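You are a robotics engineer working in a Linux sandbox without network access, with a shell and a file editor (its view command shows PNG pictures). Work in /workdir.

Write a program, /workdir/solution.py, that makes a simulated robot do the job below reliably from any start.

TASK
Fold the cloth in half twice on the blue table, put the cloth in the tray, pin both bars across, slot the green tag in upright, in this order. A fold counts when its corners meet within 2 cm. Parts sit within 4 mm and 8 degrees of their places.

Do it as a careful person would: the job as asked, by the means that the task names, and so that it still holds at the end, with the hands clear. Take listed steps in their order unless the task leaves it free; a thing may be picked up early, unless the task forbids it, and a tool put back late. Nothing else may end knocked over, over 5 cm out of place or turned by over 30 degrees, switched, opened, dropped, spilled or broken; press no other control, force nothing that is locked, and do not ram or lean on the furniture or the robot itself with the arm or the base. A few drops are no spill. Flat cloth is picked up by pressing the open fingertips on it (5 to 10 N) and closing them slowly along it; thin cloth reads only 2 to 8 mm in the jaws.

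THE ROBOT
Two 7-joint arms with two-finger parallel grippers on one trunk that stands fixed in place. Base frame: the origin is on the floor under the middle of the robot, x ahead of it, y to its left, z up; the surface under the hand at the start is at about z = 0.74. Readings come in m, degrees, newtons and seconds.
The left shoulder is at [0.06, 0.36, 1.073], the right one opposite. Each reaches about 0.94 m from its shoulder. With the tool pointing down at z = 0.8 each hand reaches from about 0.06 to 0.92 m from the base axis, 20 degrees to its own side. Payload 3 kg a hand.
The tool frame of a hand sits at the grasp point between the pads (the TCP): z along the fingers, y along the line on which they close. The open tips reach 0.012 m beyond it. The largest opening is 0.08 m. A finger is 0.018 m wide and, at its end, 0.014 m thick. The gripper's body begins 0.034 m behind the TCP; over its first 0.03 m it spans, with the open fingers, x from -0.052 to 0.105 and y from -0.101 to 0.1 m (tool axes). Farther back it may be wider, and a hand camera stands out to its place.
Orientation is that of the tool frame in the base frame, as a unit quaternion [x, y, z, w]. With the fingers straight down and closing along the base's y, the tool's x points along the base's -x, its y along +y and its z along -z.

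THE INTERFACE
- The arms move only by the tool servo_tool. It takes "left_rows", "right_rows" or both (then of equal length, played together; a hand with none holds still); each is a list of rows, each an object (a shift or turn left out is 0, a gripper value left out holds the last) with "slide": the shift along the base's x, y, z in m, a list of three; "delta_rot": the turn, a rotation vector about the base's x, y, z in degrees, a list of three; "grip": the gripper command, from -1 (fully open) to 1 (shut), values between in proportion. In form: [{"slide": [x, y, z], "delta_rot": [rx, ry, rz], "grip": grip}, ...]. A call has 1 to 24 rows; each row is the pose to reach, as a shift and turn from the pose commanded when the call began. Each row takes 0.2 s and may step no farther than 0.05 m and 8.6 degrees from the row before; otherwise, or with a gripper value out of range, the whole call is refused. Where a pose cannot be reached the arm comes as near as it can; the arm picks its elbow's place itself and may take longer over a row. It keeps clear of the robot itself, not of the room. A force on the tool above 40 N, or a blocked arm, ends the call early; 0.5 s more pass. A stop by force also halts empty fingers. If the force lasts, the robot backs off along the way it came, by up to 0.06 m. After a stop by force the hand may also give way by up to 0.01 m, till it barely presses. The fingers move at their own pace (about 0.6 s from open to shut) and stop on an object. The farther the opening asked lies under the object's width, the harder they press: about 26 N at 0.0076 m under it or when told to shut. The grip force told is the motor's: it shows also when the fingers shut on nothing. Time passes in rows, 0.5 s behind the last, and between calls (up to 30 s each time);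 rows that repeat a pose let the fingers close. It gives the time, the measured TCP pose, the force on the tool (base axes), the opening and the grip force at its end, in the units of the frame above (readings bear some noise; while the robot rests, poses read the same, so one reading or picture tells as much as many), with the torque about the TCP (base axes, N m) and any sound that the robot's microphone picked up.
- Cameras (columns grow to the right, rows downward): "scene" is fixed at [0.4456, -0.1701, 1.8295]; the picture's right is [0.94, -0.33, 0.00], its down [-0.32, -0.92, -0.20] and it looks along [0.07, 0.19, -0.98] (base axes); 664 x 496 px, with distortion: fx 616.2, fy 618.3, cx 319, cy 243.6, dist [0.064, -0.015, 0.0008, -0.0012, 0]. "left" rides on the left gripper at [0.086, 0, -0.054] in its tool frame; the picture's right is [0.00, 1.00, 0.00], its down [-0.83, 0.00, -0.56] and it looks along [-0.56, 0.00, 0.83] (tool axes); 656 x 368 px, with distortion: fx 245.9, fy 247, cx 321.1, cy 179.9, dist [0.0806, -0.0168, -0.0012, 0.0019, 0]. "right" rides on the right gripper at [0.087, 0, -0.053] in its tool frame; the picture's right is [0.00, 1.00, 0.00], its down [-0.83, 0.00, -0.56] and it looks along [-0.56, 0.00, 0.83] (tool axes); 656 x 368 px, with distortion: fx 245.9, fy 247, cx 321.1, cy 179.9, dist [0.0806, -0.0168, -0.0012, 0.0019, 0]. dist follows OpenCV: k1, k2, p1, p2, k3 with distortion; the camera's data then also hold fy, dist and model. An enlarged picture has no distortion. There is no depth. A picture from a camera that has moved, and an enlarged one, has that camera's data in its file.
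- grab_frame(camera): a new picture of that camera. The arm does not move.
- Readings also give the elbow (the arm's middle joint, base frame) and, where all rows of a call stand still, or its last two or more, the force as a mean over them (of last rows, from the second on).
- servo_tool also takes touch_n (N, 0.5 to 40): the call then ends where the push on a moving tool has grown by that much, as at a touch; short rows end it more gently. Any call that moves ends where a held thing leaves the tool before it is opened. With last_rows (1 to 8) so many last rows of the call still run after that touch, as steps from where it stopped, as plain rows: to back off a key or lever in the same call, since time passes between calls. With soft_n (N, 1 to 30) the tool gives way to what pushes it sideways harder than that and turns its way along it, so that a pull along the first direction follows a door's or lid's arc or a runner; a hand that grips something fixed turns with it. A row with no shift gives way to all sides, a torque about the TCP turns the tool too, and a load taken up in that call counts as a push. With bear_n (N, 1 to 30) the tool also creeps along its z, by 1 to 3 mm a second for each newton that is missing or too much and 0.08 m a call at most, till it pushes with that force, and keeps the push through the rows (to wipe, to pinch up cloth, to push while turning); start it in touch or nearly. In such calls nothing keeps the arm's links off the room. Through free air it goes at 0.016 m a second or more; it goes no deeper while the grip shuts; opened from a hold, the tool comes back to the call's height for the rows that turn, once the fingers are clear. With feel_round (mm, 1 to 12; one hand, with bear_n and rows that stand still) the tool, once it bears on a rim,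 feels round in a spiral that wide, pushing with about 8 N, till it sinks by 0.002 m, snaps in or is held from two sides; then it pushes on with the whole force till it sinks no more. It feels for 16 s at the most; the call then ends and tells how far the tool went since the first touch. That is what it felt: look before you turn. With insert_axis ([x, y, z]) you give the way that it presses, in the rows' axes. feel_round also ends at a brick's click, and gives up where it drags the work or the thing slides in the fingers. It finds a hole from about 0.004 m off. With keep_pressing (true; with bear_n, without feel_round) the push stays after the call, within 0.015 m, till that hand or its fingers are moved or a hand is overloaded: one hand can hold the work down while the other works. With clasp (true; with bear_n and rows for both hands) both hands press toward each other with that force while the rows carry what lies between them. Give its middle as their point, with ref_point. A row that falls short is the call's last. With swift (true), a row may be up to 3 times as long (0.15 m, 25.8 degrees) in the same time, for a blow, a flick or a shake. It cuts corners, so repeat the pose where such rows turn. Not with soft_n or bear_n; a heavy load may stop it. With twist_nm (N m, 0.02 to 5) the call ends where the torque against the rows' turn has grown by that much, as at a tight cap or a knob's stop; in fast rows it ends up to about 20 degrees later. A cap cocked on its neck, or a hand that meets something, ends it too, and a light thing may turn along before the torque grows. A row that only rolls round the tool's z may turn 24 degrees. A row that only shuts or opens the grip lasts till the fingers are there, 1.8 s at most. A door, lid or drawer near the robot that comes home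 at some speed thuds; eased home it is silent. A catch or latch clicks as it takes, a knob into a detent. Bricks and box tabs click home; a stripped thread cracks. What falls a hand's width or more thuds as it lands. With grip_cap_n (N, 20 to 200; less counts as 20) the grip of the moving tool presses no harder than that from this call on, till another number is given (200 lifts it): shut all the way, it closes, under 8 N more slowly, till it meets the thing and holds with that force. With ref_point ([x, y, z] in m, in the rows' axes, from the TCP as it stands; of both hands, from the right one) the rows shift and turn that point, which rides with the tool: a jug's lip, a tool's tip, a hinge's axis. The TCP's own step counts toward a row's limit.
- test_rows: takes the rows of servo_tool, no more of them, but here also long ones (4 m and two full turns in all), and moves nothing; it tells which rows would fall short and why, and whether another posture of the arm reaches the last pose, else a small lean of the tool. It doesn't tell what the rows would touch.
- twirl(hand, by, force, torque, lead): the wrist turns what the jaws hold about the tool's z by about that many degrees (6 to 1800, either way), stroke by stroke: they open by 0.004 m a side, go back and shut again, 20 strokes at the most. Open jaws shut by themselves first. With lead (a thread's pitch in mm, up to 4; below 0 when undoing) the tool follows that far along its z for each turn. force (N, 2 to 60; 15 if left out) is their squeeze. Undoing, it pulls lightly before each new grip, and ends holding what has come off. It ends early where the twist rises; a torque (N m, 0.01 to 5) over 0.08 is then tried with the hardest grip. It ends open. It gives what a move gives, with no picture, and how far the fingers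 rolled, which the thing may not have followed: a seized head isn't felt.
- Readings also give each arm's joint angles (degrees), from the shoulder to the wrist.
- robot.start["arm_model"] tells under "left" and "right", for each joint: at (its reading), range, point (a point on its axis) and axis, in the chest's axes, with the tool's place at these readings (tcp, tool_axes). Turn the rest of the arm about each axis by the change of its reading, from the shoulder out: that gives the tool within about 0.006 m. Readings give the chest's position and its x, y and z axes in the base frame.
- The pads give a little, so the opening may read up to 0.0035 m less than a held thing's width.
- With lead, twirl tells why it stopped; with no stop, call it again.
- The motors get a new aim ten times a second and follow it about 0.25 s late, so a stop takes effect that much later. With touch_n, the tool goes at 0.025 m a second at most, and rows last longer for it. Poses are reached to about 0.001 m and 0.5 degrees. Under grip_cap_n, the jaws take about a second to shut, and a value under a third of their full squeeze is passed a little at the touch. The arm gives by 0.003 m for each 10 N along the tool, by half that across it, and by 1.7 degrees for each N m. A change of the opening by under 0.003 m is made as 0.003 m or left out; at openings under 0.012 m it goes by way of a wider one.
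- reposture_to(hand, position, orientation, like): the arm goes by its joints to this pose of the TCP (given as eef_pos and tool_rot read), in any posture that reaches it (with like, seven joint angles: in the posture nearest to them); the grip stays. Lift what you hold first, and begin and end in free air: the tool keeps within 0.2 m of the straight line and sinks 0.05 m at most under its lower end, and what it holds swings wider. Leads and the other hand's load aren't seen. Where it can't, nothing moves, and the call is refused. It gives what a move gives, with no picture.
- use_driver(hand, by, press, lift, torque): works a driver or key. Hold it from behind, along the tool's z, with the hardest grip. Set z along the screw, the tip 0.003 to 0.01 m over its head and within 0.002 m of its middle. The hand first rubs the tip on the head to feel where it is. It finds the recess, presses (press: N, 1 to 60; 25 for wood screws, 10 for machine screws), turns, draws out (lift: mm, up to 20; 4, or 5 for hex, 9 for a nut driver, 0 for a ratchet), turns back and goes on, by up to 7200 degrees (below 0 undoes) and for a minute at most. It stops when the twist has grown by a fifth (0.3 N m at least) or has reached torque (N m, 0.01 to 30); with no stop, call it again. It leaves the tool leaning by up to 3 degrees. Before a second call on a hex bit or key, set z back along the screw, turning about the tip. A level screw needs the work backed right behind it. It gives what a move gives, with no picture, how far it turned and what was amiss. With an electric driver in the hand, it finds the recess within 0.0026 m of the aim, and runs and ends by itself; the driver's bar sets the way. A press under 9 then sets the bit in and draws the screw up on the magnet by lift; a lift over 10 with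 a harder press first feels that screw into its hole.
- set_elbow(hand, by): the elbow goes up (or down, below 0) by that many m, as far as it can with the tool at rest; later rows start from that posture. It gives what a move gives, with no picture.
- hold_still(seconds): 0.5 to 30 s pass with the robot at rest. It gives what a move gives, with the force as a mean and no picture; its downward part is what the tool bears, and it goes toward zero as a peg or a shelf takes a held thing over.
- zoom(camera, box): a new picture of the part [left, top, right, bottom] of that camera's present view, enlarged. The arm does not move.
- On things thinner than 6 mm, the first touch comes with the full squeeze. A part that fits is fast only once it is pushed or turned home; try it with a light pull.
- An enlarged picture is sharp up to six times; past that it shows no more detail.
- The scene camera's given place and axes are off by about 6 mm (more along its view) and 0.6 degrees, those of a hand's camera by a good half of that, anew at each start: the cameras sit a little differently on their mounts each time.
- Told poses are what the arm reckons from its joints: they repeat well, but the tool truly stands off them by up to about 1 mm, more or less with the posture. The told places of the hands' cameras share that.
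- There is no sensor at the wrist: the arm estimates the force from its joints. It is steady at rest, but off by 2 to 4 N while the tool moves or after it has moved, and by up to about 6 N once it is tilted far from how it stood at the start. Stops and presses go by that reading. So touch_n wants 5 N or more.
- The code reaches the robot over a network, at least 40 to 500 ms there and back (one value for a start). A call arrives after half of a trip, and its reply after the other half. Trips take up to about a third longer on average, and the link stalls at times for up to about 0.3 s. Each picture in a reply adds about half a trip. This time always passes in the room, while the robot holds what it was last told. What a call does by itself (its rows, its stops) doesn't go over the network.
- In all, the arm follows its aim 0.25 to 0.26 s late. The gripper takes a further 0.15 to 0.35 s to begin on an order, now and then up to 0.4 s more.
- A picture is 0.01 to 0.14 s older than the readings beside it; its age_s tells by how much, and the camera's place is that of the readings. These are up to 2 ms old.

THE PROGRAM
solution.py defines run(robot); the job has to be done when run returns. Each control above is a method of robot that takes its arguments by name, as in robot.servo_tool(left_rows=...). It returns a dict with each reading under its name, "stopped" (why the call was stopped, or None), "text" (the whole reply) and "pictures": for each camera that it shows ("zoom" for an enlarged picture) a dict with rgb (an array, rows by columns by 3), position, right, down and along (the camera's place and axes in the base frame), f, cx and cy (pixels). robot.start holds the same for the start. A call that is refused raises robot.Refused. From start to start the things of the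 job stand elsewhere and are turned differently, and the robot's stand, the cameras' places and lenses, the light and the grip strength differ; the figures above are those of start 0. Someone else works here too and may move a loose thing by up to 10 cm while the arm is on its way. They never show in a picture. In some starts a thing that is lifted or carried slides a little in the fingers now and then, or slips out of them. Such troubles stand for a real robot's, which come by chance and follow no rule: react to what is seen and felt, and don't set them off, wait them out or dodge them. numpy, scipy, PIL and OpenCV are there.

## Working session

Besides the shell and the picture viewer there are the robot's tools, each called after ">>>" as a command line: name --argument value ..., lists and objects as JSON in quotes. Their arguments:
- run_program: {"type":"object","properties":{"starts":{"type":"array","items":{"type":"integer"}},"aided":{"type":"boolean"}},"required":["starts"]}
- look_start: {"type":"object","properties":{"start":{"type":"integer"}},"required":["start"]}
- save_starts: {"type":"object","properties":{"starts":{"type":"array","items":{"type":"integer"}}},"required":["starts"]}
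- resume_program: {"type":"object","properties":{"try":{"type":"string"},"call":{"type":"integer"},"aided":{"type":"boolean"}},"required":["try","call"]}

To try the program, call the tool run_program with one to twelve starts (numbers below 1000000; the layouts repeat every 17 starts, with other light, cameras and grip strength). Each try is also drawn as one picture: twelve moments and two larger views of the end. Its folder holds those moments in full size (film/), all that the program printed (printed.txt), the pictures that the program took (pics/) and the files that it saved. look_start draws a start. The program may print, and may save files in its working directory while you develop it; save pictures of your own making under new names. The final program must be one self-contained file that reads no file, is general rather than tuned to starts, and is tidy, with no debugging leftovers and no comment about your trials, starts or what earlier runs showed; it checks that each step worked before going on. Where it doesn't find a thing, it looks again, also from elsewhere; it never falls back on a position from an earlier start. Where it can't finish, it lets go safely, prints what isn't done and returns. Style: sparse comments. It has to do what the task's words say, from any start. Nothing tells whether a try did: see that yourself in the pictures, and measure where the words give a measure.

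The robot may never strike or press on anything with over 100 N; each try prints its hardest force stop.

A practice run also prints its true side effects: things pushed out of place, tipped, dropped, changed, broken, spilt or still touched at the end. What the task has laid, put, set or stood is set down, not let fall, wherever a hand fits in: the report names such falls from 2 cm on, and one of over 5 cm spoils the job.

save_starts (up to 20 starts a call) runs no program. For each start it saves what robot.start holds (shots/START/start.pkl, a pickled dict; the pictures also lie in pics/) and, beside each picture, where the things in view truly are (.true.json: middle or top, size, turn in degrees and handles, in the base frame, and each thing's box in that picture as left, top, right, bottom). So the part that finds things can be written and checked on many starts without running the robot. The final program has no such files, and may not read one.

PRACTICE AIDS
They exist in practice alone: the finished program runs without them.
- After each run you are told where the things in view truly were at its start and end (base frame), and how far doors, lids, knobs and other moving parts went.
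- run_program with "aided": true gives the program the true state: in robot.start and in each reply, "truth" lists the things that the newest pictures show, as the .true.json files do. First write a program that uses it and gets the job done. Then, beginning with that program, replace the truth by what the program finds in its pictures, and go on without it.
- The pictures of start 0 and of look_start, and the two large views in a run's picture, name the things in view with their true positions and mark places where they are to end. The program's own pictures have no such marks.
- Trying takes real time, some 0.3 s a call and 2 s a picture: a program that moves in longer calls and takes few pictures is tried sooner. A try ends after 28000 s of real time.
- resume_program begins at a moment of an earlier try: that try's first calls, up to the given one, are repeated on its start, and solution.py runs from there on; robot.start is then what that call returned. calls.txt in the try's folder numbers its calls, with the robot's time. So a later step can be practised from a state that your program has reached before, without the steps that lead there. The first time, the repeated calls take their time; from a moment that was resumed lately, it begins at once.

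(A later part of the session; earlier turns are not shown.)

```bash
cd /workdir && cat src/a_base.py src/d_arms.py src/f_run.py
```

```text
"""Fold a cloth twice, lay it in the tray, pin both bars across it and slot the green tag in.

The second fold is made over one of the bars, which then carries the cloth to the tray.
"""
import re
from contextlib import suppress
from itertools import permutations, product

import cv2
import numpy as np
from scipy.ndimage import map_coordinates, median_filter
from scipy.optimize import least_squares
from scipy.spatial.transform import Rotation

X, Y, Z = np.eye(3)
HANDS = ("left", "right")
SIDE = {"left": 1, "right": -1}
SHOULDER = {"left": np.array([0.06, 0.36, 1.073]), "right": np.array([0.06, -0.36, 1.073])}
CAMERA = np.array([0.086, 0, -0.054])
CAMERA_AXES = np.array([[0, 1, 0], [-0.83, 0, -0.56], [-0.56, 0, 0.83]])
FINGER_ROW = 228
STRETCH = 0.705

TABLE = 0.74
CLOTH = (0.26, 0.36)
BAR = (0.25, 0.022)
BAR_HEIGHT = 0.016
HOLE = 0.113
BAR_GRIP = TABLE + 0.0155
BAR_PITCH = -6
ROD_GRIP = 0.085
ROD_LEAD = 0.025
ROD_PLACE = (0.052, 0.233, TABLE + BAR_HEIGHT)
SPAN = 0.16
EDGE = 0.195
LEGS = 0.338
HEM_CREEP = 0.004
HANG = 0.995
MEET = 0.02
SLACKS = (0, 0.001, 0.002, 0.003)
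TRAY = (0.257, 0.207)
RIM = TABLE + 0.035
PINS = (-0.05, 0.05)
POCKET = -0.135
TAG = (0.05, 0.07)
TAG_THICKNESS = 0.004
TAG_TOP = TABLE + 0.075
TAG_GRIP = TAG_TOP - 0.012


class GiveUp(Exception):
    """The job cannot be finished."""


class Mishap(Exception):
    """A move did not go as planned; the step may be tried again."""


def vec(*values):
    return np.array(values, float)


def unit(v):
    return v / np.linalg.norm(v)


def level(p, z):
    return vec(p[0], p[1], z)


def heading(yaw):
    return vec(np.cos(np.radians(yaw)), np.sin(np.radians(yaw)), 0)


def bearing(v):
    return float(np.degrees(np.arctan2(v[1], v[0])))


def wrap(angle, period=360):
    return (angle + period / 2) % period - period / 2


def spin(axis, angle):
    return Rotation.from_rotvec(axis * angle, degrees=True)


def facing(yaw, pitch=0.0):
    """Fingers down and closing across `yaw`; the camera rides behind, and rises with `pitch`."""
    return spin(Z, yaw) * spin(Y, pitch + 180)


def yaw_of(turn):
    return bearing(turn.apply(Y)) - 90


def wrist_yaw(hand, turn):
    """The yaw of a turn, counted within the range that this wrist can sweep."""
    centre = -90 if hand == "left" else 70
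    return centre + wrap(yaw_of(turn) - centre)


def opposed(hand, course, pitch):
    """The turn with which the hands face each other, the right one looking along `course`."""
    return facing(course - 180 * (hand == "left"), pitch)


def walk(offsets, step):
    """Evenly spaced points along a chain of offsets from the origin."""
    chain = np.array([np.zeros(3), *offsets])
    way = np.r_[0, np.cumsum(np.linalg.norm(np.diff(chain, axis=0), axis=1))]
    marks = np.linspace(0, way[-1], int(np.ceil(way[-1] / step)) + 1)[1:]
    return np.transpose([np.interp(marks, way, part) for part in chain.T])


def opening(width):
    return float(np.clip(1 - width / 0.04, -1, 1))


def outside(a, b, size):
    """Signed distance from the outline of a centred rectangle."""
    return np.maximum(np.abs(a) - size[0] / 2, np.abs(b) - size[1] / 2)


def gap_to(points, thing, size):
    """Signed distance from the outline of a thing, given as (middle, heading)."""
    offset = points - thing[0]
    return outside(offset @ heading(thing[1]), offset @ heading(thing[1] + 90), size)


def stretch(hand, position, turn):
    """How far the wrist is from the shoulder in this pose."""
    along = turn.apply(Z)
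    offset = position - 0.207 * along - SHOULDER[hand]
    return float(np.hypot(offset @ along, np.linalg.norm(np.cross(offset, along)) - 0.088))


def leaning(hand, position, turn, pivot, axis=None, most=40):
    """The pose, swung about the pivot no further than it takes to bring it within reach."""
    outward = np.cross(level(pivot - SHOULDER[hand], 0), Z)
    axis = unit(outward) if axis is None else axis * np.sign(axis @ outward)
    for angle in range(most + 1):
        swing = spin(axis, angle)
        pose = pivot + swing.apply(position - pivot), swing * turn
        if stretch(hand, *pose) <= STRETCH:
            break
    return pose


class Arms:
    """Moves and cameras, in poses of the base frame."""

    def __init__(self, robot):
        self.robot, self.reading = robot, robot.start
        self.mount = {hand: np.zeros(6) for hand in HANDS}
        self.gains = {camera: white_balance(picture["rgb"]) for camera, picture in robot.start["pictures"].items()}

    def place(self, hand):
        return vec(*self.reading[hand + "_eef_pos"])

    def turn(self, hand):
        return Rotation.from_quat(self.reading[hand + "_tool_rot"])

    def pose(self, hand):
        return self.place(hand), self.turn(hand)

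    def width(self, hand):
        return self.reading[hand + "_grip_width"]

    def holds(self, hand):
        return self.reading[hand + "_grip_force"] > 5 and self.width(hand) > 0.001

    def play(self, paths, **options):
        """Runs rows of (position, turn, width or None); True if a touch ended them."""
        first, alarms = 0, 0
        while first < len(next(iter(paths.values()))):
            rows = {hand: path[first:first + 24] for hand, path in paths.items()}
            orders = {hand + "_rows": [self.row(hand, *row) for row in rows[hand]] for hand in rows}
            self.reading = self.robot.servo_tool(**orders, **options)
            stop = self.reading["stopped"] or ("out of reach" if "out of reach" in self.reading["text"] else "")
            moved(self, rows, stop)  # dbg
            # Cloth that shifts in the jaws is reported as lost, though they still read its thickness.
            alarm = re.search(r"row (\d+) \((\w+) hand\): the held thing left", stop)
            if alarm and self.width(alarm[2]) > 0.001 and alarms < 4:
                first, alarms = first + int(alarm[1]) - 1, alarms + 1
            elif "as much as was asked" in stop:
                return True
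            elif stop:
                raise Mishap(stop)
            else:
                first += 24
        return False

    def row(self, hand, position, turn, width):
        start, start_turn = self.pose(hand)
        row = {"slide": (position - start).tolist(),
               "delta_rot": (turn * start_turn.inv()).as_rotvec(degrees=True).tolist()}
        return row if width is None else dict(row, grip=opening(width))

    def move(self, goals, step=0.04, width=None, rest=0, **options):
        """Takes hands straight to their (position, turn), never twisting a wrist the short way past its stop."""
        legs, count = {}, 1
        for hand, (position, turn) in goals.items():
            start, start_turn = self.pose(hand)
            yaws = wrist_yaw(hand, start_turn), wrist_yaw(hand, turn)
            tilt = spin(Z, -yaws[0]) * start_turn
            change = (spin(Z, -yaws[1]) * turn * tilt.inv()).as_rotvec(degrees=True)
            legs[hand] = (start, position - start, yaws[0], yaws[1] - yaws[0], tilt, change)
            count = max(count, np.linalg.norm(position - start) / step,
                        (abs(yaws[1] - yaws[0]) + np.linalg.norm(change)) / 8)
        shares = list(np.linspace(0, 1, int(np.ceil(count)) + 1)[1:]) + [1] * rest
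        return self.play({hand: [(start + t * way, spin(Z, yaw + t * twist) * spin(change, t) * tilt, width)
                                 for t in shares]
                          for hand, (start, way, yaw, twist, tilt, change) in legs.items()}, **options)

    def go(self, hand, position, turn=None, **options):
        return self.move({hand: (position, self.turn(hand) if turn is None else turn)}, **options)

    def lower(self, hand, goal, step=0.005, force=9):
        """Feels its way down to the goal; False if something is in the way. A single stop may be noise."""
        for _ in range(2):
            if not self.go(hand, goal, step=step, touch_n=force) or self.place(hand)[2] < goal[2] + 0.003:
                return True
        return False

    def shift(self, hands, way, **options):
        return self.move({hand: (self.place(hand) + way, self.turn(hand)) for hand in hands}, **options)

    def trace(self, hands, offsets, step=0.012, **options):
        """Shifts hands at an even pace through a chain of offsets from where they are."""
        self.play({hand: [(self.place(hand) + point, self.turn(hand), None) for point in walk(offsets, step)]
                   for hand in hands}, **options)

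    def between(self):
        return (self.place("left") + self.place("right")) / 2

    def swing(self, hands, start, goal, angle, step=0.02, pace=4):
        """Gently carries a point of what the hands hold from start to goal, turning it about the upright."""
        angle = wrap(angle)
        count = int(np.pi / 2 * max(np.linalg.norm(goal - start) / step, abs(angle) / pace, 2))
        paths = {hand: [] for hand in hands}
        for t in [*(0.5 - 0.5 * np.cos(np.linspace(0, np.pi, count + 2)[1:])), 1, 1]:
            for hand in hands:
                position, turn = self.pose(hand)
                point = start + t * (goal - start) + spin(Z, t * angle).apply(position - start)
                paths[hand].append((*leaning(hand, point, spin(Z, t * angle) * turn, point), None))
        self.play(paths)

    def grip(self, hands, widths, **options):
        self.play({hand: [(*self.pose(hand), width) for width in widths] for hand in hands}, **options)

    def rise(self, hand, height):
        position, turn = self.pose(hand)
        if position[2] < height - 0.005:
            self.go(hand, level(position, height), step=0.025)

    def let_go(self, *hands):
        """Sets down what the hands hold, and lifts them off it."""
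        held = [hand for hand in hands if self.holds(hand)]
        drop = min((self.place(hand)[2] - BAR_GRIP for hand in held), default=0)
        if drop > 0.005:
            with suppress(Mishap):
                self.shift(held, -drop * Z, step=0.005, touch_n=8)
        for hand in hands:
            with suppress(Mishap):
                self.grip([hand], [np.clip(self.width(hand) + 0.012, 0.034, 0.08)] * 2)
            with suppress(Mishap):
                self.rise(hand, 0.88)

    def home(self, *hands):
        for hand in hands:
            self.rise(hand, 0.92)
        self.move({hand: (vec(0.42, SHOULDER[hand][1] * 1.4, 1.05), facing(0)) for hand in hands}, width=0.08)
        for hand in hands:
            self.settle(hand)

    def view(self, camera, fingers=True):
        reply = self.robot.grab_frame(camera=camera)
        picture = reply["pictures"][camera]
        saw(self, camera, reply)  # dbg
        if camera == "scene":
            return View(picture, self.gains[camera])
        return View(picture, self.gains[camera], self.mount[camera], self.width(camera) if fingers else np.inf)

    def zoom(self, hand, point):
        """An enlarged view round a point, by the hand's camera."""
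        position, turn = self.pose(hand)
        lens, half = self.robot.start["pictures"][hand], np.array([120, 70])
        ray = CAMERA_AXES @ (turn.inv().apply(point - position) - CAMERA)
        pixel = lens["f"] * ray[:2] / ray[2] + (lens["cx"], lens["cy"])
        pixel = np.clip(pixel, half, lens["rgb"].shape[1::-1] - half).astype(int)
        reply = self.robot.zoom(camera=hand, box=np.r_[pixel - half, pixel + half].tolist())
        saw(self, hand, reply, "z")  # dbg
        return View(reply["pictures"]["zoom"], self.gains[hand], self.mount[hand])

    def settle(self, hand, pace=360):
        """Brings the elbow back over the line from shoulder to tool, where the joints have most room."""
        position, turn = self.pose(hand)
        joints, out = vec(*self.reading[hand + "_joint angles"]), bearing(position - SHOULDER[hand])
        change = vec(-SIDE[hand] * out, 0, 0, joints[3], 0, 45, SIDE[hand] * (wrist_yaw(hand, turn) - out)) - joints
        drift = np.abs(change[[0, 2, 4]]).max()
        for share in np.linspace(0, 1, int(np.ceil((drift - 15) / pace)) + 1)[1:] if drift > 15 else ():
            with suppress(self.robot.Refused):
                self.reading = self.robot.reposture_to(
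                    hand=hand, position=position.tolist(), orientation=turn.as_quat().tolist(),
                    like=(joints + share * change).tolist())
                moved(self, [hand], "settle")  # dbg

    def look(self, hand, target, yaw, pitch, distance, close=False, **options):
        """A view of the target by the hand's camera, which faces along `yaw`."""
        turn, slant = facing(yaw, pitch), np.radians(25 - pitch)
        eye = target + distance * (Z * np.cos(slant) - heading(yaw) * np.sin(slant))
        self.rise(hand, 0.88)
        self.go(hand, *leaning(hand, eye - turn.apply(CAMERA), turn, target), rest=1, **options)
        return self.zoom(hand, target) if close else self.view(hand)


def run(robot):
    job = Job(robot)
    try:
        job.work()
    except (GiveUp, Mishap, robot.Refused) as trouble:
        print(f"Not done: {', '.join(job.to_do)} ({trouble}).")
        with suppress(robot.Refused):
            job.arms.let_go(*HANDS)
    else:
        print("Done.")
    with suppress(Mishap, robot.Refused):
        job.arms.home(*HANDS)
```

```bash
cd /workdir && cat src/b_see.py src/c_find.py
```

```text
class View:
    """A picture and its camera; `mount` corrects the camera's told turn (rad) and place (m)."""

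    def __init__(self, picture, gains, mount=np.zeros(6), jaws=np.inf):
        self.picture, self.rgb, self.jaws = picture, (picture["rgb"] * gains).astype(np.float32), jaws
        self.remount(mount)

    def remount(self, mount):
        told = np.array([self.picture[k] for k in ("right", "down", "along")], float)
        self.axes = Rotation.from_rotvec(mount[:3]).as_matrix() @ told
        self.eye = np.array(self.picture["position"], float) + mount[3:] @ told

    def project(self, points):
        c = self.picture
        k1, k2, p1, p2, k3 = c.get("dist", np.zeros(5))
        q = (points - self.eye) @ self.axes.T
        x, y = np.clip(np.moveaxis(q[..., :2] / np.maximum(q[..., 2:], 1e-6), -1, 0), -1.6, 1.6)
        r = x * x + y * y
        gain = 1 + r * (k1 + r * (k2 + r * k3))
        return (c["cx"] + c["f"] * (x * gain + 2 * p1 * x * y + p2 * (r + 2 * x * x)),
                c["cy"] + c.get("fy", c["f"]) * (y * gain + 2 * p2 * x * y + p1 * (r + 2 * y * y)))

    def shows(self, points):
        u, v = self.project(points)
        clear = (v < FINGER_ROW) | (np.abs(u - self.picture["cx"]) < 1170 * (self.jaws - 0.02))
        return clear & (u > 1) & (v > 1) & (u < self.rgb.shape[1] - 2) & (v < self.rgb.shape[0] - 2)


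class Plan:
    """A view redrawn to scale on a plane: rows run along `first`, columns along `second`."""

    def __init__(self, view, centre, reach, step, first=X, second=None):
        self.centre, self.step, self.first = centre, step, first
        self.second = np.cross(Z, first) if second is None else second
        self.half = np.round(np.array(reach) / step).astype(int)
        self.points = self.at(*np.indices(2 * self.half + 1))
        u, v = (a.astype(np.float32) for a in view.project(self.points))
        self.rgb = np.maximum(cv2.remap(view.rgb, u, v, cv2.INTER_CUBIC, borderMode=cv2.BORDER_REPLICATE), 1)
        self.seen = view.shows(self.points)

    def at(self, row, column):
        return self.centre + self.step * (np.multiply.outer(row - self.half[0], self.first)
                                          + np.multiply.outer(column - self.half[1], self.second))

    def index(self, points):
        return [(points - self.centre) @ axis / self.step + half
                for axis, half in zip((self.first, self.second), self.half)]

    def blur(self, image, sigma):
        return cv2.GaussianBlur(image.astype(np.float32), (0, 0), sigma / self.step)

    def match(self, image, shape, reach, turns):
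        """The best place and turn of a template shape(along, across), and its score."""
        span = np.arange(-int(reach / self.step), int(reach / self.step) + 1) * self.step
        a, b = np.meshgrid(span, span, indexing="ij")
        image = (image * self.seen).astype(np.float32)
        best = None
        for turn in turns:
            c, s, _ = heading(turn)
            kernel = shape(c * a + s * b, c * b - s * a).astype(np.float32)
            score = cv2.filter2D(image, -1, kernel / np.abs(kernel).sum(), borderType=cv2.BORDER_CONSTANT)
            if best is None or score.max() > best[2]:
                best = (self.at(*np.unravel_index(score.argmax(), score.shape)),
                        bearing(self.first) + turn, float(score.max()))
        return best


def white_balance(rgb):
    """The gains that take a camera's colour cast out of the palest things in its picture."""
    white = np.median(rgb[rgb[..., 2] >= np.percentile(rgb[..., 2], 97)], axis=0) + 1
    return np.clip(white[1] / white, 0.85, 1.15)


def ramp(x, low, high):
    return np.clip((x - low) / (high - low), 0, 1)


def contrast(rgb, first, second):
    return (rgb[..., first] - rgb[..., second]) / (rgb[..., first] + rgb[..., second] + 8)


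def blueness(rgb):
    return ramp(contrast(rgb, 2, 0), -0.02, 0.06) * ramp(rgb[..., 2], 45, 70)


def yellowness(rgb):
    return ramp(contrast(rgb, 1, 2), 0.2, 0.32) * (np.abs(contrast(rgb, 0, 1) - 0.07) < 0.12)


def greenness(rgb):
    return ramp(np.minimum(contrast(rgb, 1, 0), contrast(rgb, 1, 2)), 0.05, 0.15)


def tint(plan, first, second):
    rgb = plan.blur(plan.rgb, 0.0004) + 4
    return np.log(rgb[..., first] / rgb[..., second])


def patches(mask, least):
    """The mask without its specks of fewer pixels."""
    _, labels, stats, _ = cv2.connectedComponentsWithStats(mask.astype(np.uint8))
    return (labels > 0) & (stats[labels, cv2.CC_STAT_AREA] >= least)


def table_colour(plan):
    blue = plan.seen & (contrast(plan.rgb, 2, 0) > 0.07)
    return np.median(plan.rgb[blue if blue.any() else ...].reshape(-1, 3), axis=0)


def edge_shape(size, width):
    def shape(a, b):
        d = outside(a, b, size) / width
        return -d * np.exp(-d * d)
    return shape


def find_mount(views, middle, yaw):
    """The camera correction under which all views of the flat cloth agree, if there is one."""
    def mismatch(mount):
        samples = []
        for view, plan, layer, (eye, axes) in zip(views, plans, layers, told):
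            view.remount(mount)
            rays = (points - view.eye) @ view.axes.T @ axes
            hits = eye + rays * (middle[2] - eye[2]) / rays[:, 2:]
            samples.append(map_coordinates(layer, plan.index(hits), order=1, mode="nearest"))
        return np.concatenate([(samples[i] - samples[j])[shown[i] & shown[j]]
                               for i in range(len(views)) for j in range(i)])

    middle, half = level(middle, TABLE + 0.002), np.array(CLOTH) / 2
    told = [(view.eye, view.axes) for view in views]
    plans = [Plan(view, middle, half + 0.05, 0.001, heading(yaw)) for view in views]
    lights = [np.log(plan.rgb[..., 0] + plan.rgb[..., 2] + 10) for plan in plans]
    grid = (slice(35, -35, 3),) * 2
    points = plans[0].points[grid].reshape(-1, 3)
    shown = [(plan.blur(plan.seen, 0.008) > 0.97)[grid].ravel() for plan in plans]
    usual = np.repeat([0.006, 0.003], 3)
    for mount in np.r_[np.zeros((1, 6)), 2 * np.diag(usual), -2 * np.diag(usual)]:
        for sigma, doubt in ((0.006, 4), (0.002, 1)):
            layers = [plan.blur(light, sigma) - plan.blur(light, 2.5 * sigma) for plan, light in zip(plans, lights)]
            layers = [layer / layer[grid].ravel()[seen].std() for layer, seen in zip(layers, shown)]
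            mount = least_squares(lambda m: np.r_[mismatch(m), doubt * m / usual], mount, x_scale=usual,
                                  loss="soft_l1", f_scale=0.5, max_nfev=12).x
        if np.std(mismatch(mount)) < 0.45:
            note("mismatch", np.std(mismatch(mount)))  # dbg
            return mount
    return None


def cloth_cover(plan):
    """1 on the cloth, white and stripes alike, and 0 on the table."""
    blue, table = plan.rgb[..., 2], table_colour(plan)[2]
    white = np.percentile(blue[plan.seen], 97) if plan.seen.any() else 255
    cover = ramp(blue, 0.7 * table + 0.3 * white, 0.4 * table + 0.6 * white + 1)
    return cover * (contrast(plan.rgb, 2, 0) > -0.1)


def find_table(view):
    """The blue table's near right corner."""
    def shape(a, b):
        d = np.maximum(-a, -b) / 0.008
        return -d * np.exp(-d * d)

    plan = Plan(view, vec(0.4, -0.33, TABLE), (0.3, 0.35), 0.003)
    place, _, score = plan.match(blueness(plan.rgb), shape, 0.2, [0])
    return place if score > 0.42 else None


def find_cloth(view, near, reach, width=CLOTH[0]):
    """The middle and the turn of the cloth, lying open or as a strip of that width."""
    plan = Plan(view, level(near, TABLE + 0.002), np.array(CLOTH) / 2 + reach + 0.03, 0.003)
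    cover = plan.blur(cloth_cover(plan), 0.003)
    place, yaw, score = plan.match(cover, edge_shape((width, CLOTH[1]), 0.02), 0.26, range(-30, 31, 2))
    return (place, yaw) if score > 0.25 else None


def find_cloth_end(view, near, outward, width):
    """The middle of a short edge of the flat cloth, if it is as wide as it should be."""
    plan = Plan(view, level(near, TABLE + 0.002), (0.07, width / 2 + 0.04), 0.0005, outward)
    cover = (plan.blur(cloth_cover(plan), 0.001) > 0.5).astype(np.uint8)
    labels = cv2.connectedComponents(cv2.morphologyEx(cover, cv2.MORPH_CLOSE, np.ones((21, 21))))[1]
    cover = (labels > 0) & (labels == labels[20, plan.half[1]])
    rows, columns = np.nonzero(cv2.morphologyEx(cover.astype(np.uint8), cv2.MORPH_OPEN, np.ones((13, 13))))
    corners = []
    for side in (-1, 1):
        column = plan.half[1] + side * width / 2 / plan.step
        reach = rows + side * columns
        if not len(reach):
            return None
        tip = reach > reach.max() - 0.008 / plan.step
        corner = rows[tip].max(), side * (side * columns[tip]).max()
        if np.hypot(corner[0] - plan.half[0], corner[1] - column) > 0.05 / plan.step or not plan.seen[corner]:
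            return None
        corners.append(plan.at(*corner))
    note("  end width", round(np.linalg.norm(corners[0] - corners[1]) * 1000))  # dbg
    return (corners[0] + corners[1]) / 2 if abs(np.linalg.norm(corners[0] - corners[1]) - width) < 0.015 else None


def find_leg_tip(view, near, along):
    """Where the outermost corner of a leg that hangs over the table appears, in the level plane through `near`."""
    plan = Plan(view, near, (0.07, 0.022), 0.0004, along)
    shade = cv2.blur(tint(plan, 2, 0), (1, 3))
    table = np.maximum(median_filter(shade, (1, 25)), np.percentile(shade, 70) - 0.15)
    cloth = cv2.morphologyEx(((shade < table - 0.05) & plan.seen).astype(np.uint8), cv2.MORPH_CLOSE, np.ones((9, 7)))
    rows, columns = np.nonzero(patches(cloth, 300))
    if not len(rows) or rows.max() > len(shade) - 10:
        raise Mishap("the cloth is not seen hanging from the rod")
    return plan.at(rows.max() - 1, columns[rows > rows.max() - 0.008 / plan.step].mean())


def find_hem(view, near, along):
    """Both corners of a leg that has been laid down; each layer ends in a dark stripe with white beside it."""
    def band(image, first, last):
        return np.mean([np.roll(image, -k, 1) for k in range(first, last)], axis=0)

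    plan = Plan(view, near, (0.045, 0.06), 0.0004, along, np.cross(along, Z))
    blue, light = tint(plan, 2, 1), np.log(plan.blur(plan.rgb[..., 0], 0.0004) + 4)
    darker = np.minimum(band(light, 3, 12), band(light, 14, 32)) - band(light, -9, -3)
    bluer = band(blue, -9, -3) - np.maximum(band(blue, 3, 32) + 0.1, np.median(blue[-20:]))
    hems = patches((darker > 0.3) & (bluer > 0.07) & plan.seen, 30)
    hems[:, -32:] = False
    top = np.nonzero(hems.any(1))[0].max(initial=0)
    hems[:, np.abs(np.arange(hems.shape[1]) - np.argmax(hems[max(top - 12, 0):].any(0)) + 10) > 45] = False
    rows = np.nonzero(hems.any(1))[0][-70:]
    if len(rows) < 40:
        return None
    rise = np.gradient(light, axis=1)
    edge = median_filter([k + rise[row, k:k + 9].argmax() for row, k in zip(rows, hems[rows].argmax(1))], 5)
    edge, rows = np.interp(np.arange(rows[0], top + 1), rows, edge).astype(int), np.arange(rows[0], top + 1)
    # The upper layer's edge shows as a bright line across the stripe, or as a step in it.
    stripe = band(light, -9, -3)[rows, edge]
    marks = (stripe - median_filter(stripe, 15) + 0.1 * np.abs(np.gradient(edge)))[:-4]
    upper = marks.argmax() if marks.max() > 0.12 else len(rows) - 1
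    note("  hem mark", round(marks.max(), 2))  # dbg
    return np.array([plan.at(rows[k], np.median(edge[max(k - 7, 0):max(k - 1, 1)]) - 13)
                     for k in (len(rows) - 1, upper)])


def find_corners(view, hem, along):
    """The folded cloth's four corners, given where the lower pair was laid.

    The top corner, white on white, is told by the first stripe that has no other one close behind it.
    """
    ahead = np.cross(along, Z)
    plan = Plan(view, hem[0] + 0.025 * ahead + 0.004 * Z, (0.04, 0.06), 0.0004, along, ahead)
    red, shade = plan.blur(plan.rgb[..., 0], 0.0005), tint(plan, 2, 0)
    bright = red > np.percentile(red, 85)
    white = patches((red > 0.8 * np.median(red[bright])) & (shade < np.median(shade[bright]) + 0.07), 400)
    if not white.any():
        return None
    inside = cv2.morphologyEx(np.pad(white, 40).astype(np.uint8), cv2.MORPH_CLOSE, np.ones((1, 31)))[40:-40, 40:-40] > 0
    stripes = patches(inside & (shade > np.median(shade[white]) + 0.2), 150)
    count, labels = cv2.connectedComponents(stripes.astype(np.uint8))
    ends = []
    for label in range(1, count):
        rows, columns = np.nonzero(labels == label)
        if rows.min() < 10:
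            ends.append(plan.at(rows.max(), columns[rows > rows.max() - 25].mean()))
    ends.sort(key=lambda end: end @ ahead)
    tops = [end - 0.008 * ahead for end, following in zip(ends, ends[1:]) if (following - end) @ ahead > 0.0195]
    rows, columns = np.nonzero(white)
    outermost = np.argmax(rows - columns)
    corners = np.array([*hem, plan.at(rows[outermost], columns[outermost]), *tops[:1]])[:, :2]
    global DBG; DBG = plan, white, labels, corners  # dbg
    note("REL corners", ((corners - hem[0][:2]) * 1000).round().tolist())  # dbg
    return corners if tops else None


def find_tray(view, near, reach):
    """The middle of the tray's rim and its turn: first by its grey outline, then by the rim's bright line."""
    def rim_line(a, b):
        return np.exp(-(outside(a, b, TRAY) / 0.002) ** 2) * ((np.abs(a) < 0.11) | (np.abs(b) < 0.085))

    def misfit(pose):
        points = place + vec(pose[0], pose[1], 0) + spin(Z, yaw + pose[2]).apply(rim * (1 + pose[3]))
        return 1 - map_coordinates(lines, plan.index(points), order=1)

    plan = Plan(view, level(near, RIM), np.array(TRAY) / 2 + reach + 0.02, 0.002)
    tint = contrast(plan.rgb, 2, 0) / max(contrast(table_colour(plan), 2, 0), 0.05)
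    grey = (1 - ramp(tint, 0.35, 0.75)) * (1 - cloth_cover(plan))
    place, yaw, score = plan.match(grey - 0.5, edge_shape(TRAY, 0.008), 0.18, range(-36, 37, 2))
    if score < 0.14:
        return None
    s0 = score  # dbg
    plan = Plan(view, place, np.array(TRAY) / 2 + 0.02, 0.001, heading(yaw))
    light = np.log(plan.rgb[..., 0] + plan.rgb[..., 1] + 10)
    lines = np.clip(plan.blur(light, 0.001) - plan.blur(light, 0.003), -0.1, 0.1) * 10
    place, yaw, score = plan.match(lines, rim_line, 0.145, np.arange(-2, 2.1, 0.5))
    if score < 0.25:
        return None
    t = np.linspace(-0.42, 0.42, 80)
    rim = np.concatenate([np.c_[a + 0 * t, b + 0 * t, 0 * t] for a, b in ((t, 0.5), (t, -0.5), (0.5, t), (-0.5, t))])
    rim *= (*TRAY, 0)
    pose = least_squares(misfit, np.zeros(4), x_scale=(0.001, 0.001, 0.5, 0.01)).x
    note("tray", round(s0, 2), round(score, 2), pose * (1000, 1000, 1, 100))  # dbg
    return place + vec(pose[0], pose[1], 0), yaw + pose[2]


def bar_cover(plan):
    """1 on a bar, also where glare bleaches it; broad pale things such as wood are left out."""
    warmth, green = contrast(plan.rgb, 1, 2), plan.rgb[..., 1]
    broad = cv2.morphologyEx(((warmth > 0.02) & (green > 140)).astype(np.uint8), cv2.MORPH_OPEN,
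                             np.ones((int(0.04 / plan.step),) * 2))
    return np.maximum(yellowness(plan.rgb), ramp(warmth, 0.04, 0.1) * ramp(green, 190, 215) * (1 - broad))


def find_bars(view, near, reach):
    """The middles and headings of the bars that lie flat on the table."""
    def shape(a, b):
        d = outside(a, b, BAR)
        return (d < 0) - 0.5 * (np.abs(d - 0.01) < 0.006)

    plan = Plan(view, level(near, TABLE + BAR_HEIGHT), (reach + 0.13,) * 2, 0.003)
    yellow, bars = bar_cover(plan), []
    for _ in range(2):
        place, yaw, score = plan.match(yellow, shape, 0.15, range(0, 180, 3))
        note("bar", round(score, 2))  # dbg
        if score < 0.33:
            break
        yellow[gap_to(plan.points, (place, yaw), BAR) < 0.002] = 0
        bars.append((place, yaw))
    return bars


def find_hole(view, near, axis=X, across=None):
    """The middle of a bar's hole, in the plane of its top face."""
    def shape(a, b):
        r = np.hypot(a, b)
        ring, disc = (r > 0.0055) & (r < 0.009), r < 0.0045
        return ring / ring.sum() - disc / disc.sum()

    plan = Plan(view, near, (0.026, 0.02), 0.00025, axis, across)
    light = plan.rgb[..., 1] / max(np.percentile(plan.rgb[..., 1] * bar_cover(plan), 85), 60)
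    warmth = contrast(plan.rgb, 1, 2)
    face = ramp(light, 0.65, 0.9) * ramp(warmth / np.clip(np.percentile(warmth, 80), 0.06, 0.25), 0.4, 0.8)
    place, _, score = plan.match(face, shape, 0.009, [0])
    note("  hole score", round(score, 2))  # dbg
    return place if score > 0.27 else None


def refine_bar(view, middle, course):
    """A bar's middle and heading by its two holes."""
    first, second = (find_hole(view, middle + end * HOLE * heading(course), heading(course)) for end in (-1, 1))
    if first is None or second is None or abs(np.linalg.norm(second - first) - 2 * HOLE) > 0.007:
        return None
    return (first + second) / 2, bearing(second - first)


def find_rod(view, near, course):
    """The middle and heading of a bar of which only the near end shows from under the cloth."""
    def shape(a, b):
        d = np.maximum(-a, np.abs(b) - BAR[1] / 2) / 0.006
        return -d * np.exp(-d * d) * (a < 0.07)

    plan = Plan(view, near - 0.1 * heading(course), (0.15, 0.13), 0.0015, heading(course))
    end, course, score = plan.match(bar_cover(plan), shape, 0.075, range(-30, 31))
    note("  rod score", round(score, 2))  # dbg
    hole = find_hole(view, end + 0.012 * heading(course), heading(course)) if score > 0.25 else None
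    return None if hole is None else (hole + HOLE * heading(course), course)


def find_sag(view, tip, ahead):
    """How far the lower edge of a rod's end face, seen from the front, lies under the given place."""
    plan = Plan(view, tip - 0.025 * Z, (0.045, 0.018), 0.0005, -Z, ahead)
    paint = (contrast(plan.rgb, 1, 2) > 0.45) & (np.abs(contrast(plan.rgb, 0, 1) - 0.12) < 0.17) & plan.seen
    rows = np.nonzero(paint.sum(1) > 0.008 / plan.step)[0]
    if len(rows) < 5:
        raise Mishap("the rod's tip is not to be seen")
    return (tip - plan.at(rows.max(), 0))[2]


def is_pinned(view, middle, course):
    """Whether both ends of a bar lie on the rim at this place, judged by its far top edge in a slanted view."""
    plan = Plan(view, level(middle, RIM + BAR_HEIGHT), (0.04, 0.15), 0.0005, heading(course - 90))
    yellow = patches((bar_cover(plan) > 0.5) & plan.seen, 2000)
    rows, columns = np.nonzero(yellow)
    if not len(rows):
        return False
    across, along = (rows - plan.half[0]) * plan.step, (columns - plan.half[1]) * plan.step
    edges = [across[np.abs(along - end * 0.09) < 0.008].max(initial=-1) - BAR[1] / 2 - 0.002 for end in (-1, 1)]
    note("REL pinned", np.round(np.array([*edges, along.min() + BAR[0] / 2, along.max() - BAR[0] / 2]) * 1000, 1))  # dbg
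    return np.abs([*edges, (along.min() + along.max()) / 2]).max() < 0.005


def find_green(view, near, reach, step=0.002):
    """The outline of the largest green patch, in the level plane through `near`."""
    plan = Plan(view, near, (reach + 0.04,) * 2, step)
    green = ((plan.blur(greenness(plan.rgb), step) > 0.5) & plan.seen).astype(np.uint8)
    outlines = cv2.findContours(green, cv2.RETR_EXTERNAL, cv2.CHAIN_APPROX_NONE)[0]
    hull = max((cv2.convexHull(outline) for outline in outlines), key=cv2.contourArea, default=None)
    if hull is None or cv2.contourArea(hull) * step ** 2 < 1e-4:
        return None
    return plan.at(*hull[:, 0, ::-1].T)


def find_tag(view, near):
    """The middle and heading of the upright green tag's top edge, seen slantwise from one face."""
    ring = find_green(view, level(near, TAG_TOP), 0.04, 0.0004)
    if ring is None:
        return None
    away, sides = unit(level(ring.mean(0) - view.eye, 0)), []
    for a, b in permutations(ring, 2):
        beyond = np.cross(Z, unit(b - a))
        if abs(np.linalg.norm(b - a) - TAG[0]) < 0.005 and beyond @ away > 0.3 and ((ring - a) @ beyond).max() < 0.002:
            sides.append((np.linalg.norm(b - a), (a + b) / 2 - 0.001 * beyond, bearing(b - a)))
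    return max(sides, key=lambda side: side[0])[1:] if sides else None


def find_fallen_tag(view, near):
    """The middle of the green tag if it lies flat, and the heading of its top end, where the lettering is."""
    ring = find_green(view, level(near, TABLE + TAG_THICKNESS), 0.1, 0.001)
    if ring is None:
        return None
    centre, size, turn = cv2.minAreaRect(ring[:, :2].astype(np.float32))
    note("  fallen size", np.round(np.array(size) * 1000))  # dbg
    if np.abs(np.sort(size) - TAG).max() > 0.008:
        return None
    middle, course = level(centre, ring[0, 2]), turn + 90 * (size[1] > size[0])
    red = Plan(view, middle, (0.03, 0.02), 0.0005, heading(course)).rgb[..., 0]
    return middle, wrap(course + 180 * (red[:60].mean() > red[60:].mean()))
```

```bash
cd /workdir && cat src/dbg.py dev/r4.py dev/x3.py mk.sh final.sh lg.sh seg.sh ed.py; cat variants.txt x3.txt; ls
```

```text
import pickle
np.set_printoptions(precision=2, suppress=True, linewidth=200)
_LOG = open("log.txt", "w")
_S = dict(n=0, truth=[], t=0)
def note(*a):
    _LOG.write("%6.1f " % _S["t"] + " ".join(str(x) for x in a) + "\n"); _LOG.flush()
def moved(arms, rows, stop):
    _S["t"] = arms.reading["time_s"]; _S["truth"] = arms.reading.get("truth") or []
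    note("  mv", " | ".join("%s %s w%.1f F%s J%s" % (h[0], (arms.pose(h)[0] * 1000).round(1), arms.width(h) * 1000, np.round(arms.reading[h + "_wrist_force"]).astype(int), np.round(arms.reading[h + "_joint angles"]).astype(int)) for h in rows), ("STOP " + stop[:80]) if stop else "")
    if stop == "out of reach": note("STOP", [l for l in arms.reading["text"].split("\n") if "reach" in l], [arms.reading[h + "_joint angles"] for h in rows])
def saw(arms, camera, reply, name=""):
    _S["n"] += 1; _S["truth"] = reply.get("truth") or []
    pic = reply["pictures"].get("zoom") or reply["pictures"][camera]
    base = "%03d_%s%s" % (_S["n"], camera[0], name); note("  pic", base)
    cv2.imwrite(base + ".png", pic["rgb"][:, :, ::-1])
    pickle.dump(dict(pic, rgb=None, truth=_S["truth"], mount=arms.mount.get(camera), gains=arms.gains[camera], poses={h: arms.pose(h) for h in HANDS}, widths={h: arms.width(h) for h in HANDS}), open(base + ".pkl", "wb"))
def truths(name): return [t for t in _S["truth"] if t["name"] == name]
def check(job, what, *a):
    mm = lambda p, q: ((np.array(p) - q)[:2] * 1000).round(1)
    if what in ("survey", "tray") and job.tray:
        for t in truths("tray"):
            if "top" in t: note("ERR tray", mm(job.tray[0], t["top"]), round(job.tray[1] - t["yaw"] - 90, 2))
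    if what in ("survey", "tag") and job.tag:
        for t in truths("green tag"): note("ERR tag", mm(job.tag[0], t["centre"]), round(wrap(job.tag[1] - t["yaw"], 180), 1))
    if what == "survey":
        note("survey", job.corner, job.cloth, job.tray, job.tag, job.bars)
        for t in truths("blue table"): note("ERR corner", job.corner is not None and mm(job.corner, vec(*t["top"]) - vec(0.299, 0.665, 0)))
    if what == "bar":
        for t in truths("keeper bar"):
            if np.linalg.norm(mm(a[0], t["centre"])) < 30: note("ERR bar", mm(a[0], t["centre"]), round(wrap(a[1] - t["yaw"], 180), 1))
    if what == "held":
        p, q = job.arms.pose(a[0]); yaw = bearing(q.apply(Y)) - 90
        for t in truths("keeper bar") + truths("green tag"):
            d = spin(Z, -yaw).apply(vec(*t["centre"]) - p)
            if abs(d[1]) < 0.02 and np.linalg.norm(d) < 0.13: note("HELD", t["name"], (d * 1000).round(1), "yaw", round(wrap(t["yaw"] - yaw, 180), 1), "tilt", t["tilt"], t["foot_top_z"])
    if what == "ends":
        for t in truths("cloth"):
            k = np.array(t["own_corners"]); k = k[np.argsort(-k[:, 1])]
            note("ERR ends", [None if a[0][h] is None else mm(a[0][h], q.mean(0)) for h, q in zip(HANDS, (k[:2], k[2:]))])
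def corners(job):
    for cam in (None, "left", "right", "scene"):
        if cam: job.arms.view(cam)
        for t in truths("cloth"): return np.array(t["own_corners"]), t
def strip(job, name):
    if "truth" not in job.arms.reading: return
    k, t = corners(job)
    note("REL %6s" % name, "L", ((k[0] - k[3]) * 1000).round(), "R", ((k[1] - k[2]) * 1000).round(), "from rod", job.rod and ((k.mean(0) - job.rod[0]) * 1000).round(), "top", t["top_z"])
def flat(job, name):
    if "truth" not in job.arms.reading: return
    k, t = corners(job); l, r = job.arms.pose("left")[0], job.arms.pose("right")[0]; f = lambda a: ((a) * 1000).round().astype(int)
    note("FLAT %6s" % name, "L in/out", f(level(k[0] - l, k[0][2] - TABLE)), f(level(k[3] - l, k[3][2] - TABLE)), "R", f(level(k[1] - r, k[1][2] - TABLE)), f(level(k[2] - r, k[2][2] - TABLE)), "h", f(l[2] - TABLE))
def say(job, name):
    if "truth" not in job.arms.reading: return
    k, t = corners(job); k = k[[3, 0, 1, 2]]; r, q = job.arms.pose("right"); u = heading(yaw_of(q)); v = np.cross(u, Z)
    gap = max(np.linalg.norm(k[i] - k[j]) for i in range(4) for j in range(i)) * 1000
    f = lambda a: " ".join("%4.0f" % (x * 1000) for x in a)
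    note("REL %-7s" % name, "x", f((k - r) @ v), "| u", f((k - r) @ u), "| L", f(r[2] - k[:, 2]), "| GAP %.0f" % gap, "top", t["top_z"], "p%d" % _S["n"])
class Counted:
    def __init__(s, robot): s.r = robot; s.n = 0; s.start = robot.start; s.Refused = robot.Refused; s.last = robot.start
    def fill(s):
        if len(s.start['pictures']) < 3: s.start = dict(s.start, pictures={c: s.grab_frame(camera=c)['pictures'][c] for c in HANDS + ('scene',)})
        return s
    def __getattr__(s, name):
        def call(**k):
            s.n += 1; s.last = getattr(s.r, name)(**k); return s.last
        return call
def ckey(r): return "/workdir/ck/%.1f_%.4f_%.4f.pkl" % (r["time_s"], r["left_eef_pos"][0], r["right_eef_pos"][1])
def steps(robot, job, plan):
    import glob
    first = 0
    if robot.start["time_s"] > 0:
        name, state, arms = pickle.load(open(min(glob.glob(ckey(robot.start).split("_")[0] + "_*"), key=lambda f: np.abs(np.array(f[:-4].split("_")[1:], float) - np.array(ckey(robot.start)[:-4].split("_")[1:], float)).sum()), "rb")); first = [p[0] for p in plan].index(name)
        job.__dict__.update(state); job.arms.__dict__.update(arms); note("RESUMED", name)
    for name, step in plan[first:]:
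        if robot.n:
            job.arms.reading = robot.hold_still(seconds=0.5)
            pickle.dump((name, {k: v for k, v in job.__dict__.items() if k != "arms"}, {k: v for k, v in job.arms.__dict__.items() if k not in ("robot", "reading")}), open(ckey(robot.last), "wb"))
        note("STEP", name, "call", robot.n); step()


VAR = {}
def variant():
    import os
    for i in range(100):
        try:
            os.close(os.open("/workdir/var/%d" % i, os.O_CREAT | os.O_EXCL)); return i
        except FileExistsError: pass
def run(robot):
    V = eval(open("/workdir/variants.txt").read()); VAR.update(V[variant() % len(V)])
    robot = Counted(robot).fill(); job = Job(robot); arms = job.arms
    note("REL VARIANT", VAR)
    A = lambda n, *h: (n, lambda: job.attempt(getattr(job, n), *h, tries=7))
    P = lambda n: (n, getattr(job, n))
    try:
        plan = [P("prepare"), A("fold_lengthwise", *HANDS), P("hang_on_rod"), P("fold_crosswise"), P("stow"), P("pin_bars"), A("slot_tag", *HANDS)]
        steps(robot, job, plan[:VAR.get("n", 9)])
        say(job, "END")
    except Exception:
        import traceback; note("CRASH", traceback.format_exc()[-300:].replace("\n", " | "))


def run(robot):
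    robot = Counted(robot).fill(); job = Job(robot); arms = job.arms
    v = eval(open("/workdir/x3.txt").read())
    job.corner = vec(*v["corner"], TABLE); job.tray = (vec(*v["tray"], RIM), v.get("yaw", 0)); job.tag = (vec(*v["tag"], TAG_TOP), 90)
    for h in v.get("mount", {}): arms.mount[h] = np.r_[np.radians(v["mount"][h][:3]), np.array(v["mount"][h][3:]) / 1000]
    try:
        exec(v["do"], dict(globals(), job=job, arms=arms))
        say(job, "END")
    except Exception:
        import traceback; note("CRASH", traceback.format_exc()[-300:].replace("\n", " | "))
#!/bin/bash
# dev build: mk.sh extra files
cd /workdir; cat src/a_base.py src/dbg.py src/b_see.py src/c_find.py src/d_arms.py src/e_job.py "$@" > solution.py; python -m py_compile solution.py
python3 undefined.py
#!/bin/bash
cd /workdir; cat src/a_base.py src/b_see.py src/c_find.py src/d_arms.py src/e_job.py src/f_run.py | grep -v '# dbg$' > solution.py; python -m py_compile solution.py; grep -n "note(\|say(\|check(self\|strip(\|dbg\|DBG" solution.py
python3 undefined.py all
#!/bin/bash
# lg.sh runprefix [regex]
for d in /workdir/runs/$1*; do echo "== $(basename $d)"; grep -E "${2:-REL|STEP|MISHAP|CRASH|Mishap|GiveUp|Error|STOP [^s]|limit|left the}" $d/log.txt | sed 's/np.float64//g;s/array//g;s/  */ /g' | cut -c1-${W:-170}; done
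#!/bin/bash
# seg.sh run t0 t1 [filter-out]
awk -v a=$2 -v b=$3 '$1>=a && $1<=b' /workdir/runs/$1/log.txt | grep -vE "${4:-hole score|hem mark|end width|^ *[0-9.]* bar 0|rod score|^ *[0-9.]* tray 0}" | sed 's/np.float64//g;s/array//g;s/  */ /g;s/\[ /[/g' | cut -c1-${W:-170}
import re
def sub(f,a,b,n=1):
    s=open(f).read(); assert a in s,(f,a); open(f,'w').write(s.replace(a,b,n))
def method(f,name,new):
    s=open(f).read(); m=re.search(r'    def %s\(self.*?(?=\n    def |\n    # |\Z)'%name,s,re.S); assert m,name
    new=new.strip('\n')
    open(f,'w').write(s[:m.start()]+new+'\n'+s[m.end():] if new else s[:m.start()]+s[m.end()+1:])
def func(f,name,new):
    s=open(f).read(); m=re.search(r'^def %s\(.*?(?=\n\n\S|\Z)'%name,s,re.S|re.M); assert m,name
    new=new.strip('\n')
    open(f,'w').write(s[:m.start()]+new+'\n'+s[m.end():] if new else s[:m.start()]+s[m.end()+2:])
B,S,F,A,J,D=['/workdir/src/'+f for f in ('a_base.py','b_see.py','c_find.py','d_arms.py','e_job.py','dbg.py')]
[dict(n=5)]
dict(corner=(0.352,-0.35), tray=(0.548,0.213), tag=(0.65,0.0), mount=dict(left=[.02,-.06,0,1.63,1.01,4.11], right=[-.11,-.07,.18,-3.24,.66,2.16]),
do="""
job.rod = vec(0.402,-0.117,0.756), -1
job.cloth = vec(0.447,-0.142,0.742), 0
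job.bars = [(vec(0.79,-0.16,0.756), 102)]
job.check_rod()
job.attempt(job.lift_strip, *HANDS)
arms.swing(["right"], np.zeros(3), 0.12 * X, 0)
arms.settle("right", 12)
job.fold_crosswise()
""")
__pycache__
ck
crop.py
dev
ed.py
fallback_116.py
final.sh
geo.py
last.sh
lg.sh
mk.sh
mont.py
p.py
pics
pv.py
res.sh
runs
seg.sh
shots
solution.py
src
src_bak1
src_bak10
src_bak11
src_bak12
src_bak13
src_bak2
src_bak3
src_bak4
src_bak5
src_bak6
src_bak7
src_bak8
src_bak9
start0
t_a.py
t_b2.py
t_back.py
t_back2.py
t_bars.py
t_c.py
t_cal.py
t_cor.py
t_drag.py
t_fb.py
t_gap.py
t_gr.py
t_hem.py
t_hem2.py
t_hole.py
t_hole2.py
t_ik.py
t_ik2.py
t_lays.py
t_lib.py
t_odd.py
t_old.py
t_pairs.py
t_pin.py
t_pinch.py
t_s.py
t_slips.py
t_st.py
t_tab.py
t_take.py
t_tip.py
t_tip2.py
t_tip3.py
t_tray.py
t_v.py
t_wb.py
t_x.py
undefined.py
var
variants.txt
view
x3.txt
```

```bash
cd /workdir && W=130 ./lg.sh 123 "REL (estimate|leg|short|hem|corners|back)|MISHAP|STOP [^s]" | grep -v "as much as" | cut -c1-125 | awk '/^==/{p=($2 ~ /13[89]|14[57]/)} p'
```

```text
== 123_start138
 187.0 MISHAP lift_strip stopped in row 9 (right hand): the held thing left the tool; the commanded pose is now the measured 
 219.5 MISHAP pinch ['left', 'right']
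 231.0 MISHAP pinch ['left']
 236.8 MISHAP pinch ['left']
 238.4 MISHAP lift_strip the cloth is not in both hands
 288.2 MISHAP pinch ['left', 'right']
 384.8 REL leg 197.3
 390.6 REL back 196.2
 396.8 REL hem [[-8.0, 209.0], [-26.0, 194.0]] side 2
 402.9 REL short 0
 409.4 REL corners [[0.0, 0.0], [-18.0, -15.0], [-18.0, 2.0], [-3.0, -19.0]]
 409.4 REL estimate 25.0
 440.0 REL leg 208.4
 445.1 REL back 199.8
 451.2 REL hem [[-8.0, 194.0], [-8.0, 191.0]] side -10
 457.2 REL short 0
 463.4 REL corners [[0.0, 0.0], [0.0, -2.0], [-9.0, 9.0], [-10.0, 7.0]]
 463.4 REL estimate 14.1
 492.8 REL leg 196.7
 497.7 REL back 199.0
 509.5 REL hem [[-14.0, 185.0], [-14.0, 185.0]] side -17
 516.9 REL short 0
 521.9 REL corners [[0.0, 0.0], [0.0, 0.0], [-10.0, -0.0], [-9.0, -18.0]]
 521.9 REL estimate 20.4
 555.5 REL leg 196.7
 559.8 REL back 201.0
 571.5 REL hem [[-10.0, 191.0], [-10.0, 191.0]] side -13
 577.7 REL short 0
 583.1 REL corners [[0.0, 0.0], [0.0, 0.0], [-10.0, -1.0], [-9.0, -19.0]]
 583.1 REL estimate 21.0
 614.0 REL leg 194.8
 618.9 REL back 195.8
 630.5 REL hem [[-11.0, 190.0], [-11.0, 190.0]] side -9
 636.6 REL short 2
 641.9 REL corners [[0.0, 0.0], [0.0, 0.0], [-7.0, 1.0], [-6.0, -17.0]]
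 641.9 REL estimate 17.8
 647.6 REL corners [[0.0, 0.0], [0.0, 0.0], [-7.0, 1.0], [-6.0, -17.0]]
 647.6 REL estimate 17.9
 713.5 MISHAP <lambda> stopped in row 8 (right hand): the force on the tool passed its limit at 40 N (the readings are from a
 729.2 mv r [ 862.6 -472.8 769. ] w20.0 F[1 2 6] J[ -8 83 0 28 1 66 -19] STOP out of reach
 729.2 STOP ['right hand out of reach, approached as far as the arm can: row 7 (row 7: the arm is stretched; short by 0.001 m
 729.2 MISHAP <lambda> out of reach
 746.2 mv r [ 868.8 -507.9 769.7] w19.8 F[1 2 5] J[-11 83 1 29 2 62 -22] STOP out of reach
 746.2 STOP ['right hand out of reach, approached as far as the arm can: row 7 (row 7: the arm is stretched; short by 0.002 m
 746.2 MISHAP <lambda> out of reach
 762.2 mv r [ 877.1 -549.2 770.3] w20.0 F[1 1 3] J[-15 83 4 30 2 55 -26] STOP out of reach
 762.2 STOP ['right hand out of reach, approached as far as the arm can: row 6 (row 6: the arm is stretched; short by 0.003 m
 762.2 MISHAP <lambda> out of reach
 778.1 mv r [ 883.3 -581. 770.6] w19.6 F[-1 2 6] J[-18 86 6 27 3 50 -30] STOP out of reach
 778.1 STOP ['right hand out of reach, approached as far as the arm can: row 5 (row 5: the arm is stretched; short by 0.003 m
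 778.1 MISHAP <lambda> out of reach
 793.5 mv r [ 889.2 -609.2 771.3] w19.8 F[2 0 6] J[-21 86 10 29 6 42 -36] STOP out of reach
 793.5 STOP ['right hand out of reach, approached as far as the arm can: row 4 (row 4: the arm is stretched; short by 0.002 m
 793.5 MISHAP <lambda> out of reach
 808.2 mv r [ 889. -608.6 771.3] w19.9 F[ 0 -2 4] J[-21 87 11 28 4 43 -35] STOP out of reach
 808.2 STOP ['right hand out of reach, approached as far as the arm can: row 2 (row 2: the arm is stretched; short by 0.0 m a
 808.2 MISHAP <lambda> out of reach
== 123_start139
 87.9 MISHAP lay_out_rod the bar was missed
 219.5 REL leg 193.6
 224.2 REL back 199.4
 230.7 REL hem [[2.0, 195.0], [-4.0, 192.0]] side -9
 236.8 REL short 0
 243.6 REL corners [[0.0, 0.0], [-6.0, -3.0], [4.0, 2.0], [7.0, -6.0]]
 243.6 REL estimate 13.9
 270.9 REL leg 194.3
 277.7 REL back 192.2
 289.6 REL hem [[-12.0, 187.0], [-12.0, 187.0]] side -8
 295.9 REL short 2
 301.2 REL corners [[0.0, 0.0], [0.0, 0.0], [2.0, 7.0], [14.0, 2.0]]
 301.2 REL estimate 14.4
 307.1 REL corners [[0.0, 0.0], [0.0, 0.0], [2.0, 7.0], [14.0, 2.0]]
 307.1 REL estimate 14.0
== 123_start145
 195.3 REL leg 193.4
 202.6 REL back 198.2
 209.2 REL hem [[3.0, 195.0], [-3.0, 192.0]] side -8
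 215.4 REL short 0
 222.2 REL corners [[0.0, 0.0], [-7.0, -3.0], [-0.0, -2.0], [4.0, 1.0]]
 222.2 REL estimate 11.1
 249.9 REL leg 195.1
 254.7 REL back 189.0
 267.1 REL hem [[-19.0, 183.0], [-19.0, 183.0]] side -9
 273.7 REL short 0
 279.3 REL corners [[0.0, 0.0], [0.0, 0.0], [-3.0, 8.0], [12.0, 4.0]]
 279.3 REL estimate 15.5
 285.3 REL corners [[0.0, 0.0], [0.0, 0.0], [-3.0, 8.0], [12.0, 4.0]]
 285.3 REL estimate 15.7
== 123_start147
 197.2 REL leg 191.9
 203.2 REL back 199.0
 209.7 REL hem [[4.0, 195.0], [-4.0, 192.0]] side -9
 216.1 REL short 0
 222.9 REL corners [[0.0, 0.0], [-8.0, -3.0], [-3.0, -3.0], [10.0, -8.0]]
 222.9 REL estimate 19.5
 248.8 REL leg 193.1
 256.0 REL back 189.8
 262.6 REL hem [[-4.0, 187.0], [-4.0, 187.0]] side -6
 268.9 REL short 0
 275.6 REL corners [[0.0, 0.0], [0.0, 0.0], [10.0, 10.0], [24.0, 4.0]]
 275.6 REL estimate 24.8
 303.1 REL leg 194.7
 308.6 REL back 189.0
 315.1 REL hem [[-3.0, 185.0], [-3.0, 185.0]] side -7
 321.3 REL short 0
 328.2 REL corners [[0.0, 0.0], [0.0, 0.0], [1.0, 9.0], [19.0, 4.0]]
 328.2 REL estimate 19.8
 356.4 REL leg 194.6
 362.0 REL back 183.8
 374.0 REL hem [[-16.0, 180.0], [-16.0, 180.0]] side -7
 380.6 REL short 0
 386.8 REL corners [[0.0, 0.0], [0.0, 0.0], [-3.0, 8.0], [16.0, 4.0]]
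 386.8 REL estimate 18.6
 392.6 REL corners [[0.0, 0.0], [0.0, 0.0], [-2.0, 8.0], [17.0, 4.0]]
 392.6 REL estimate 19.1
```

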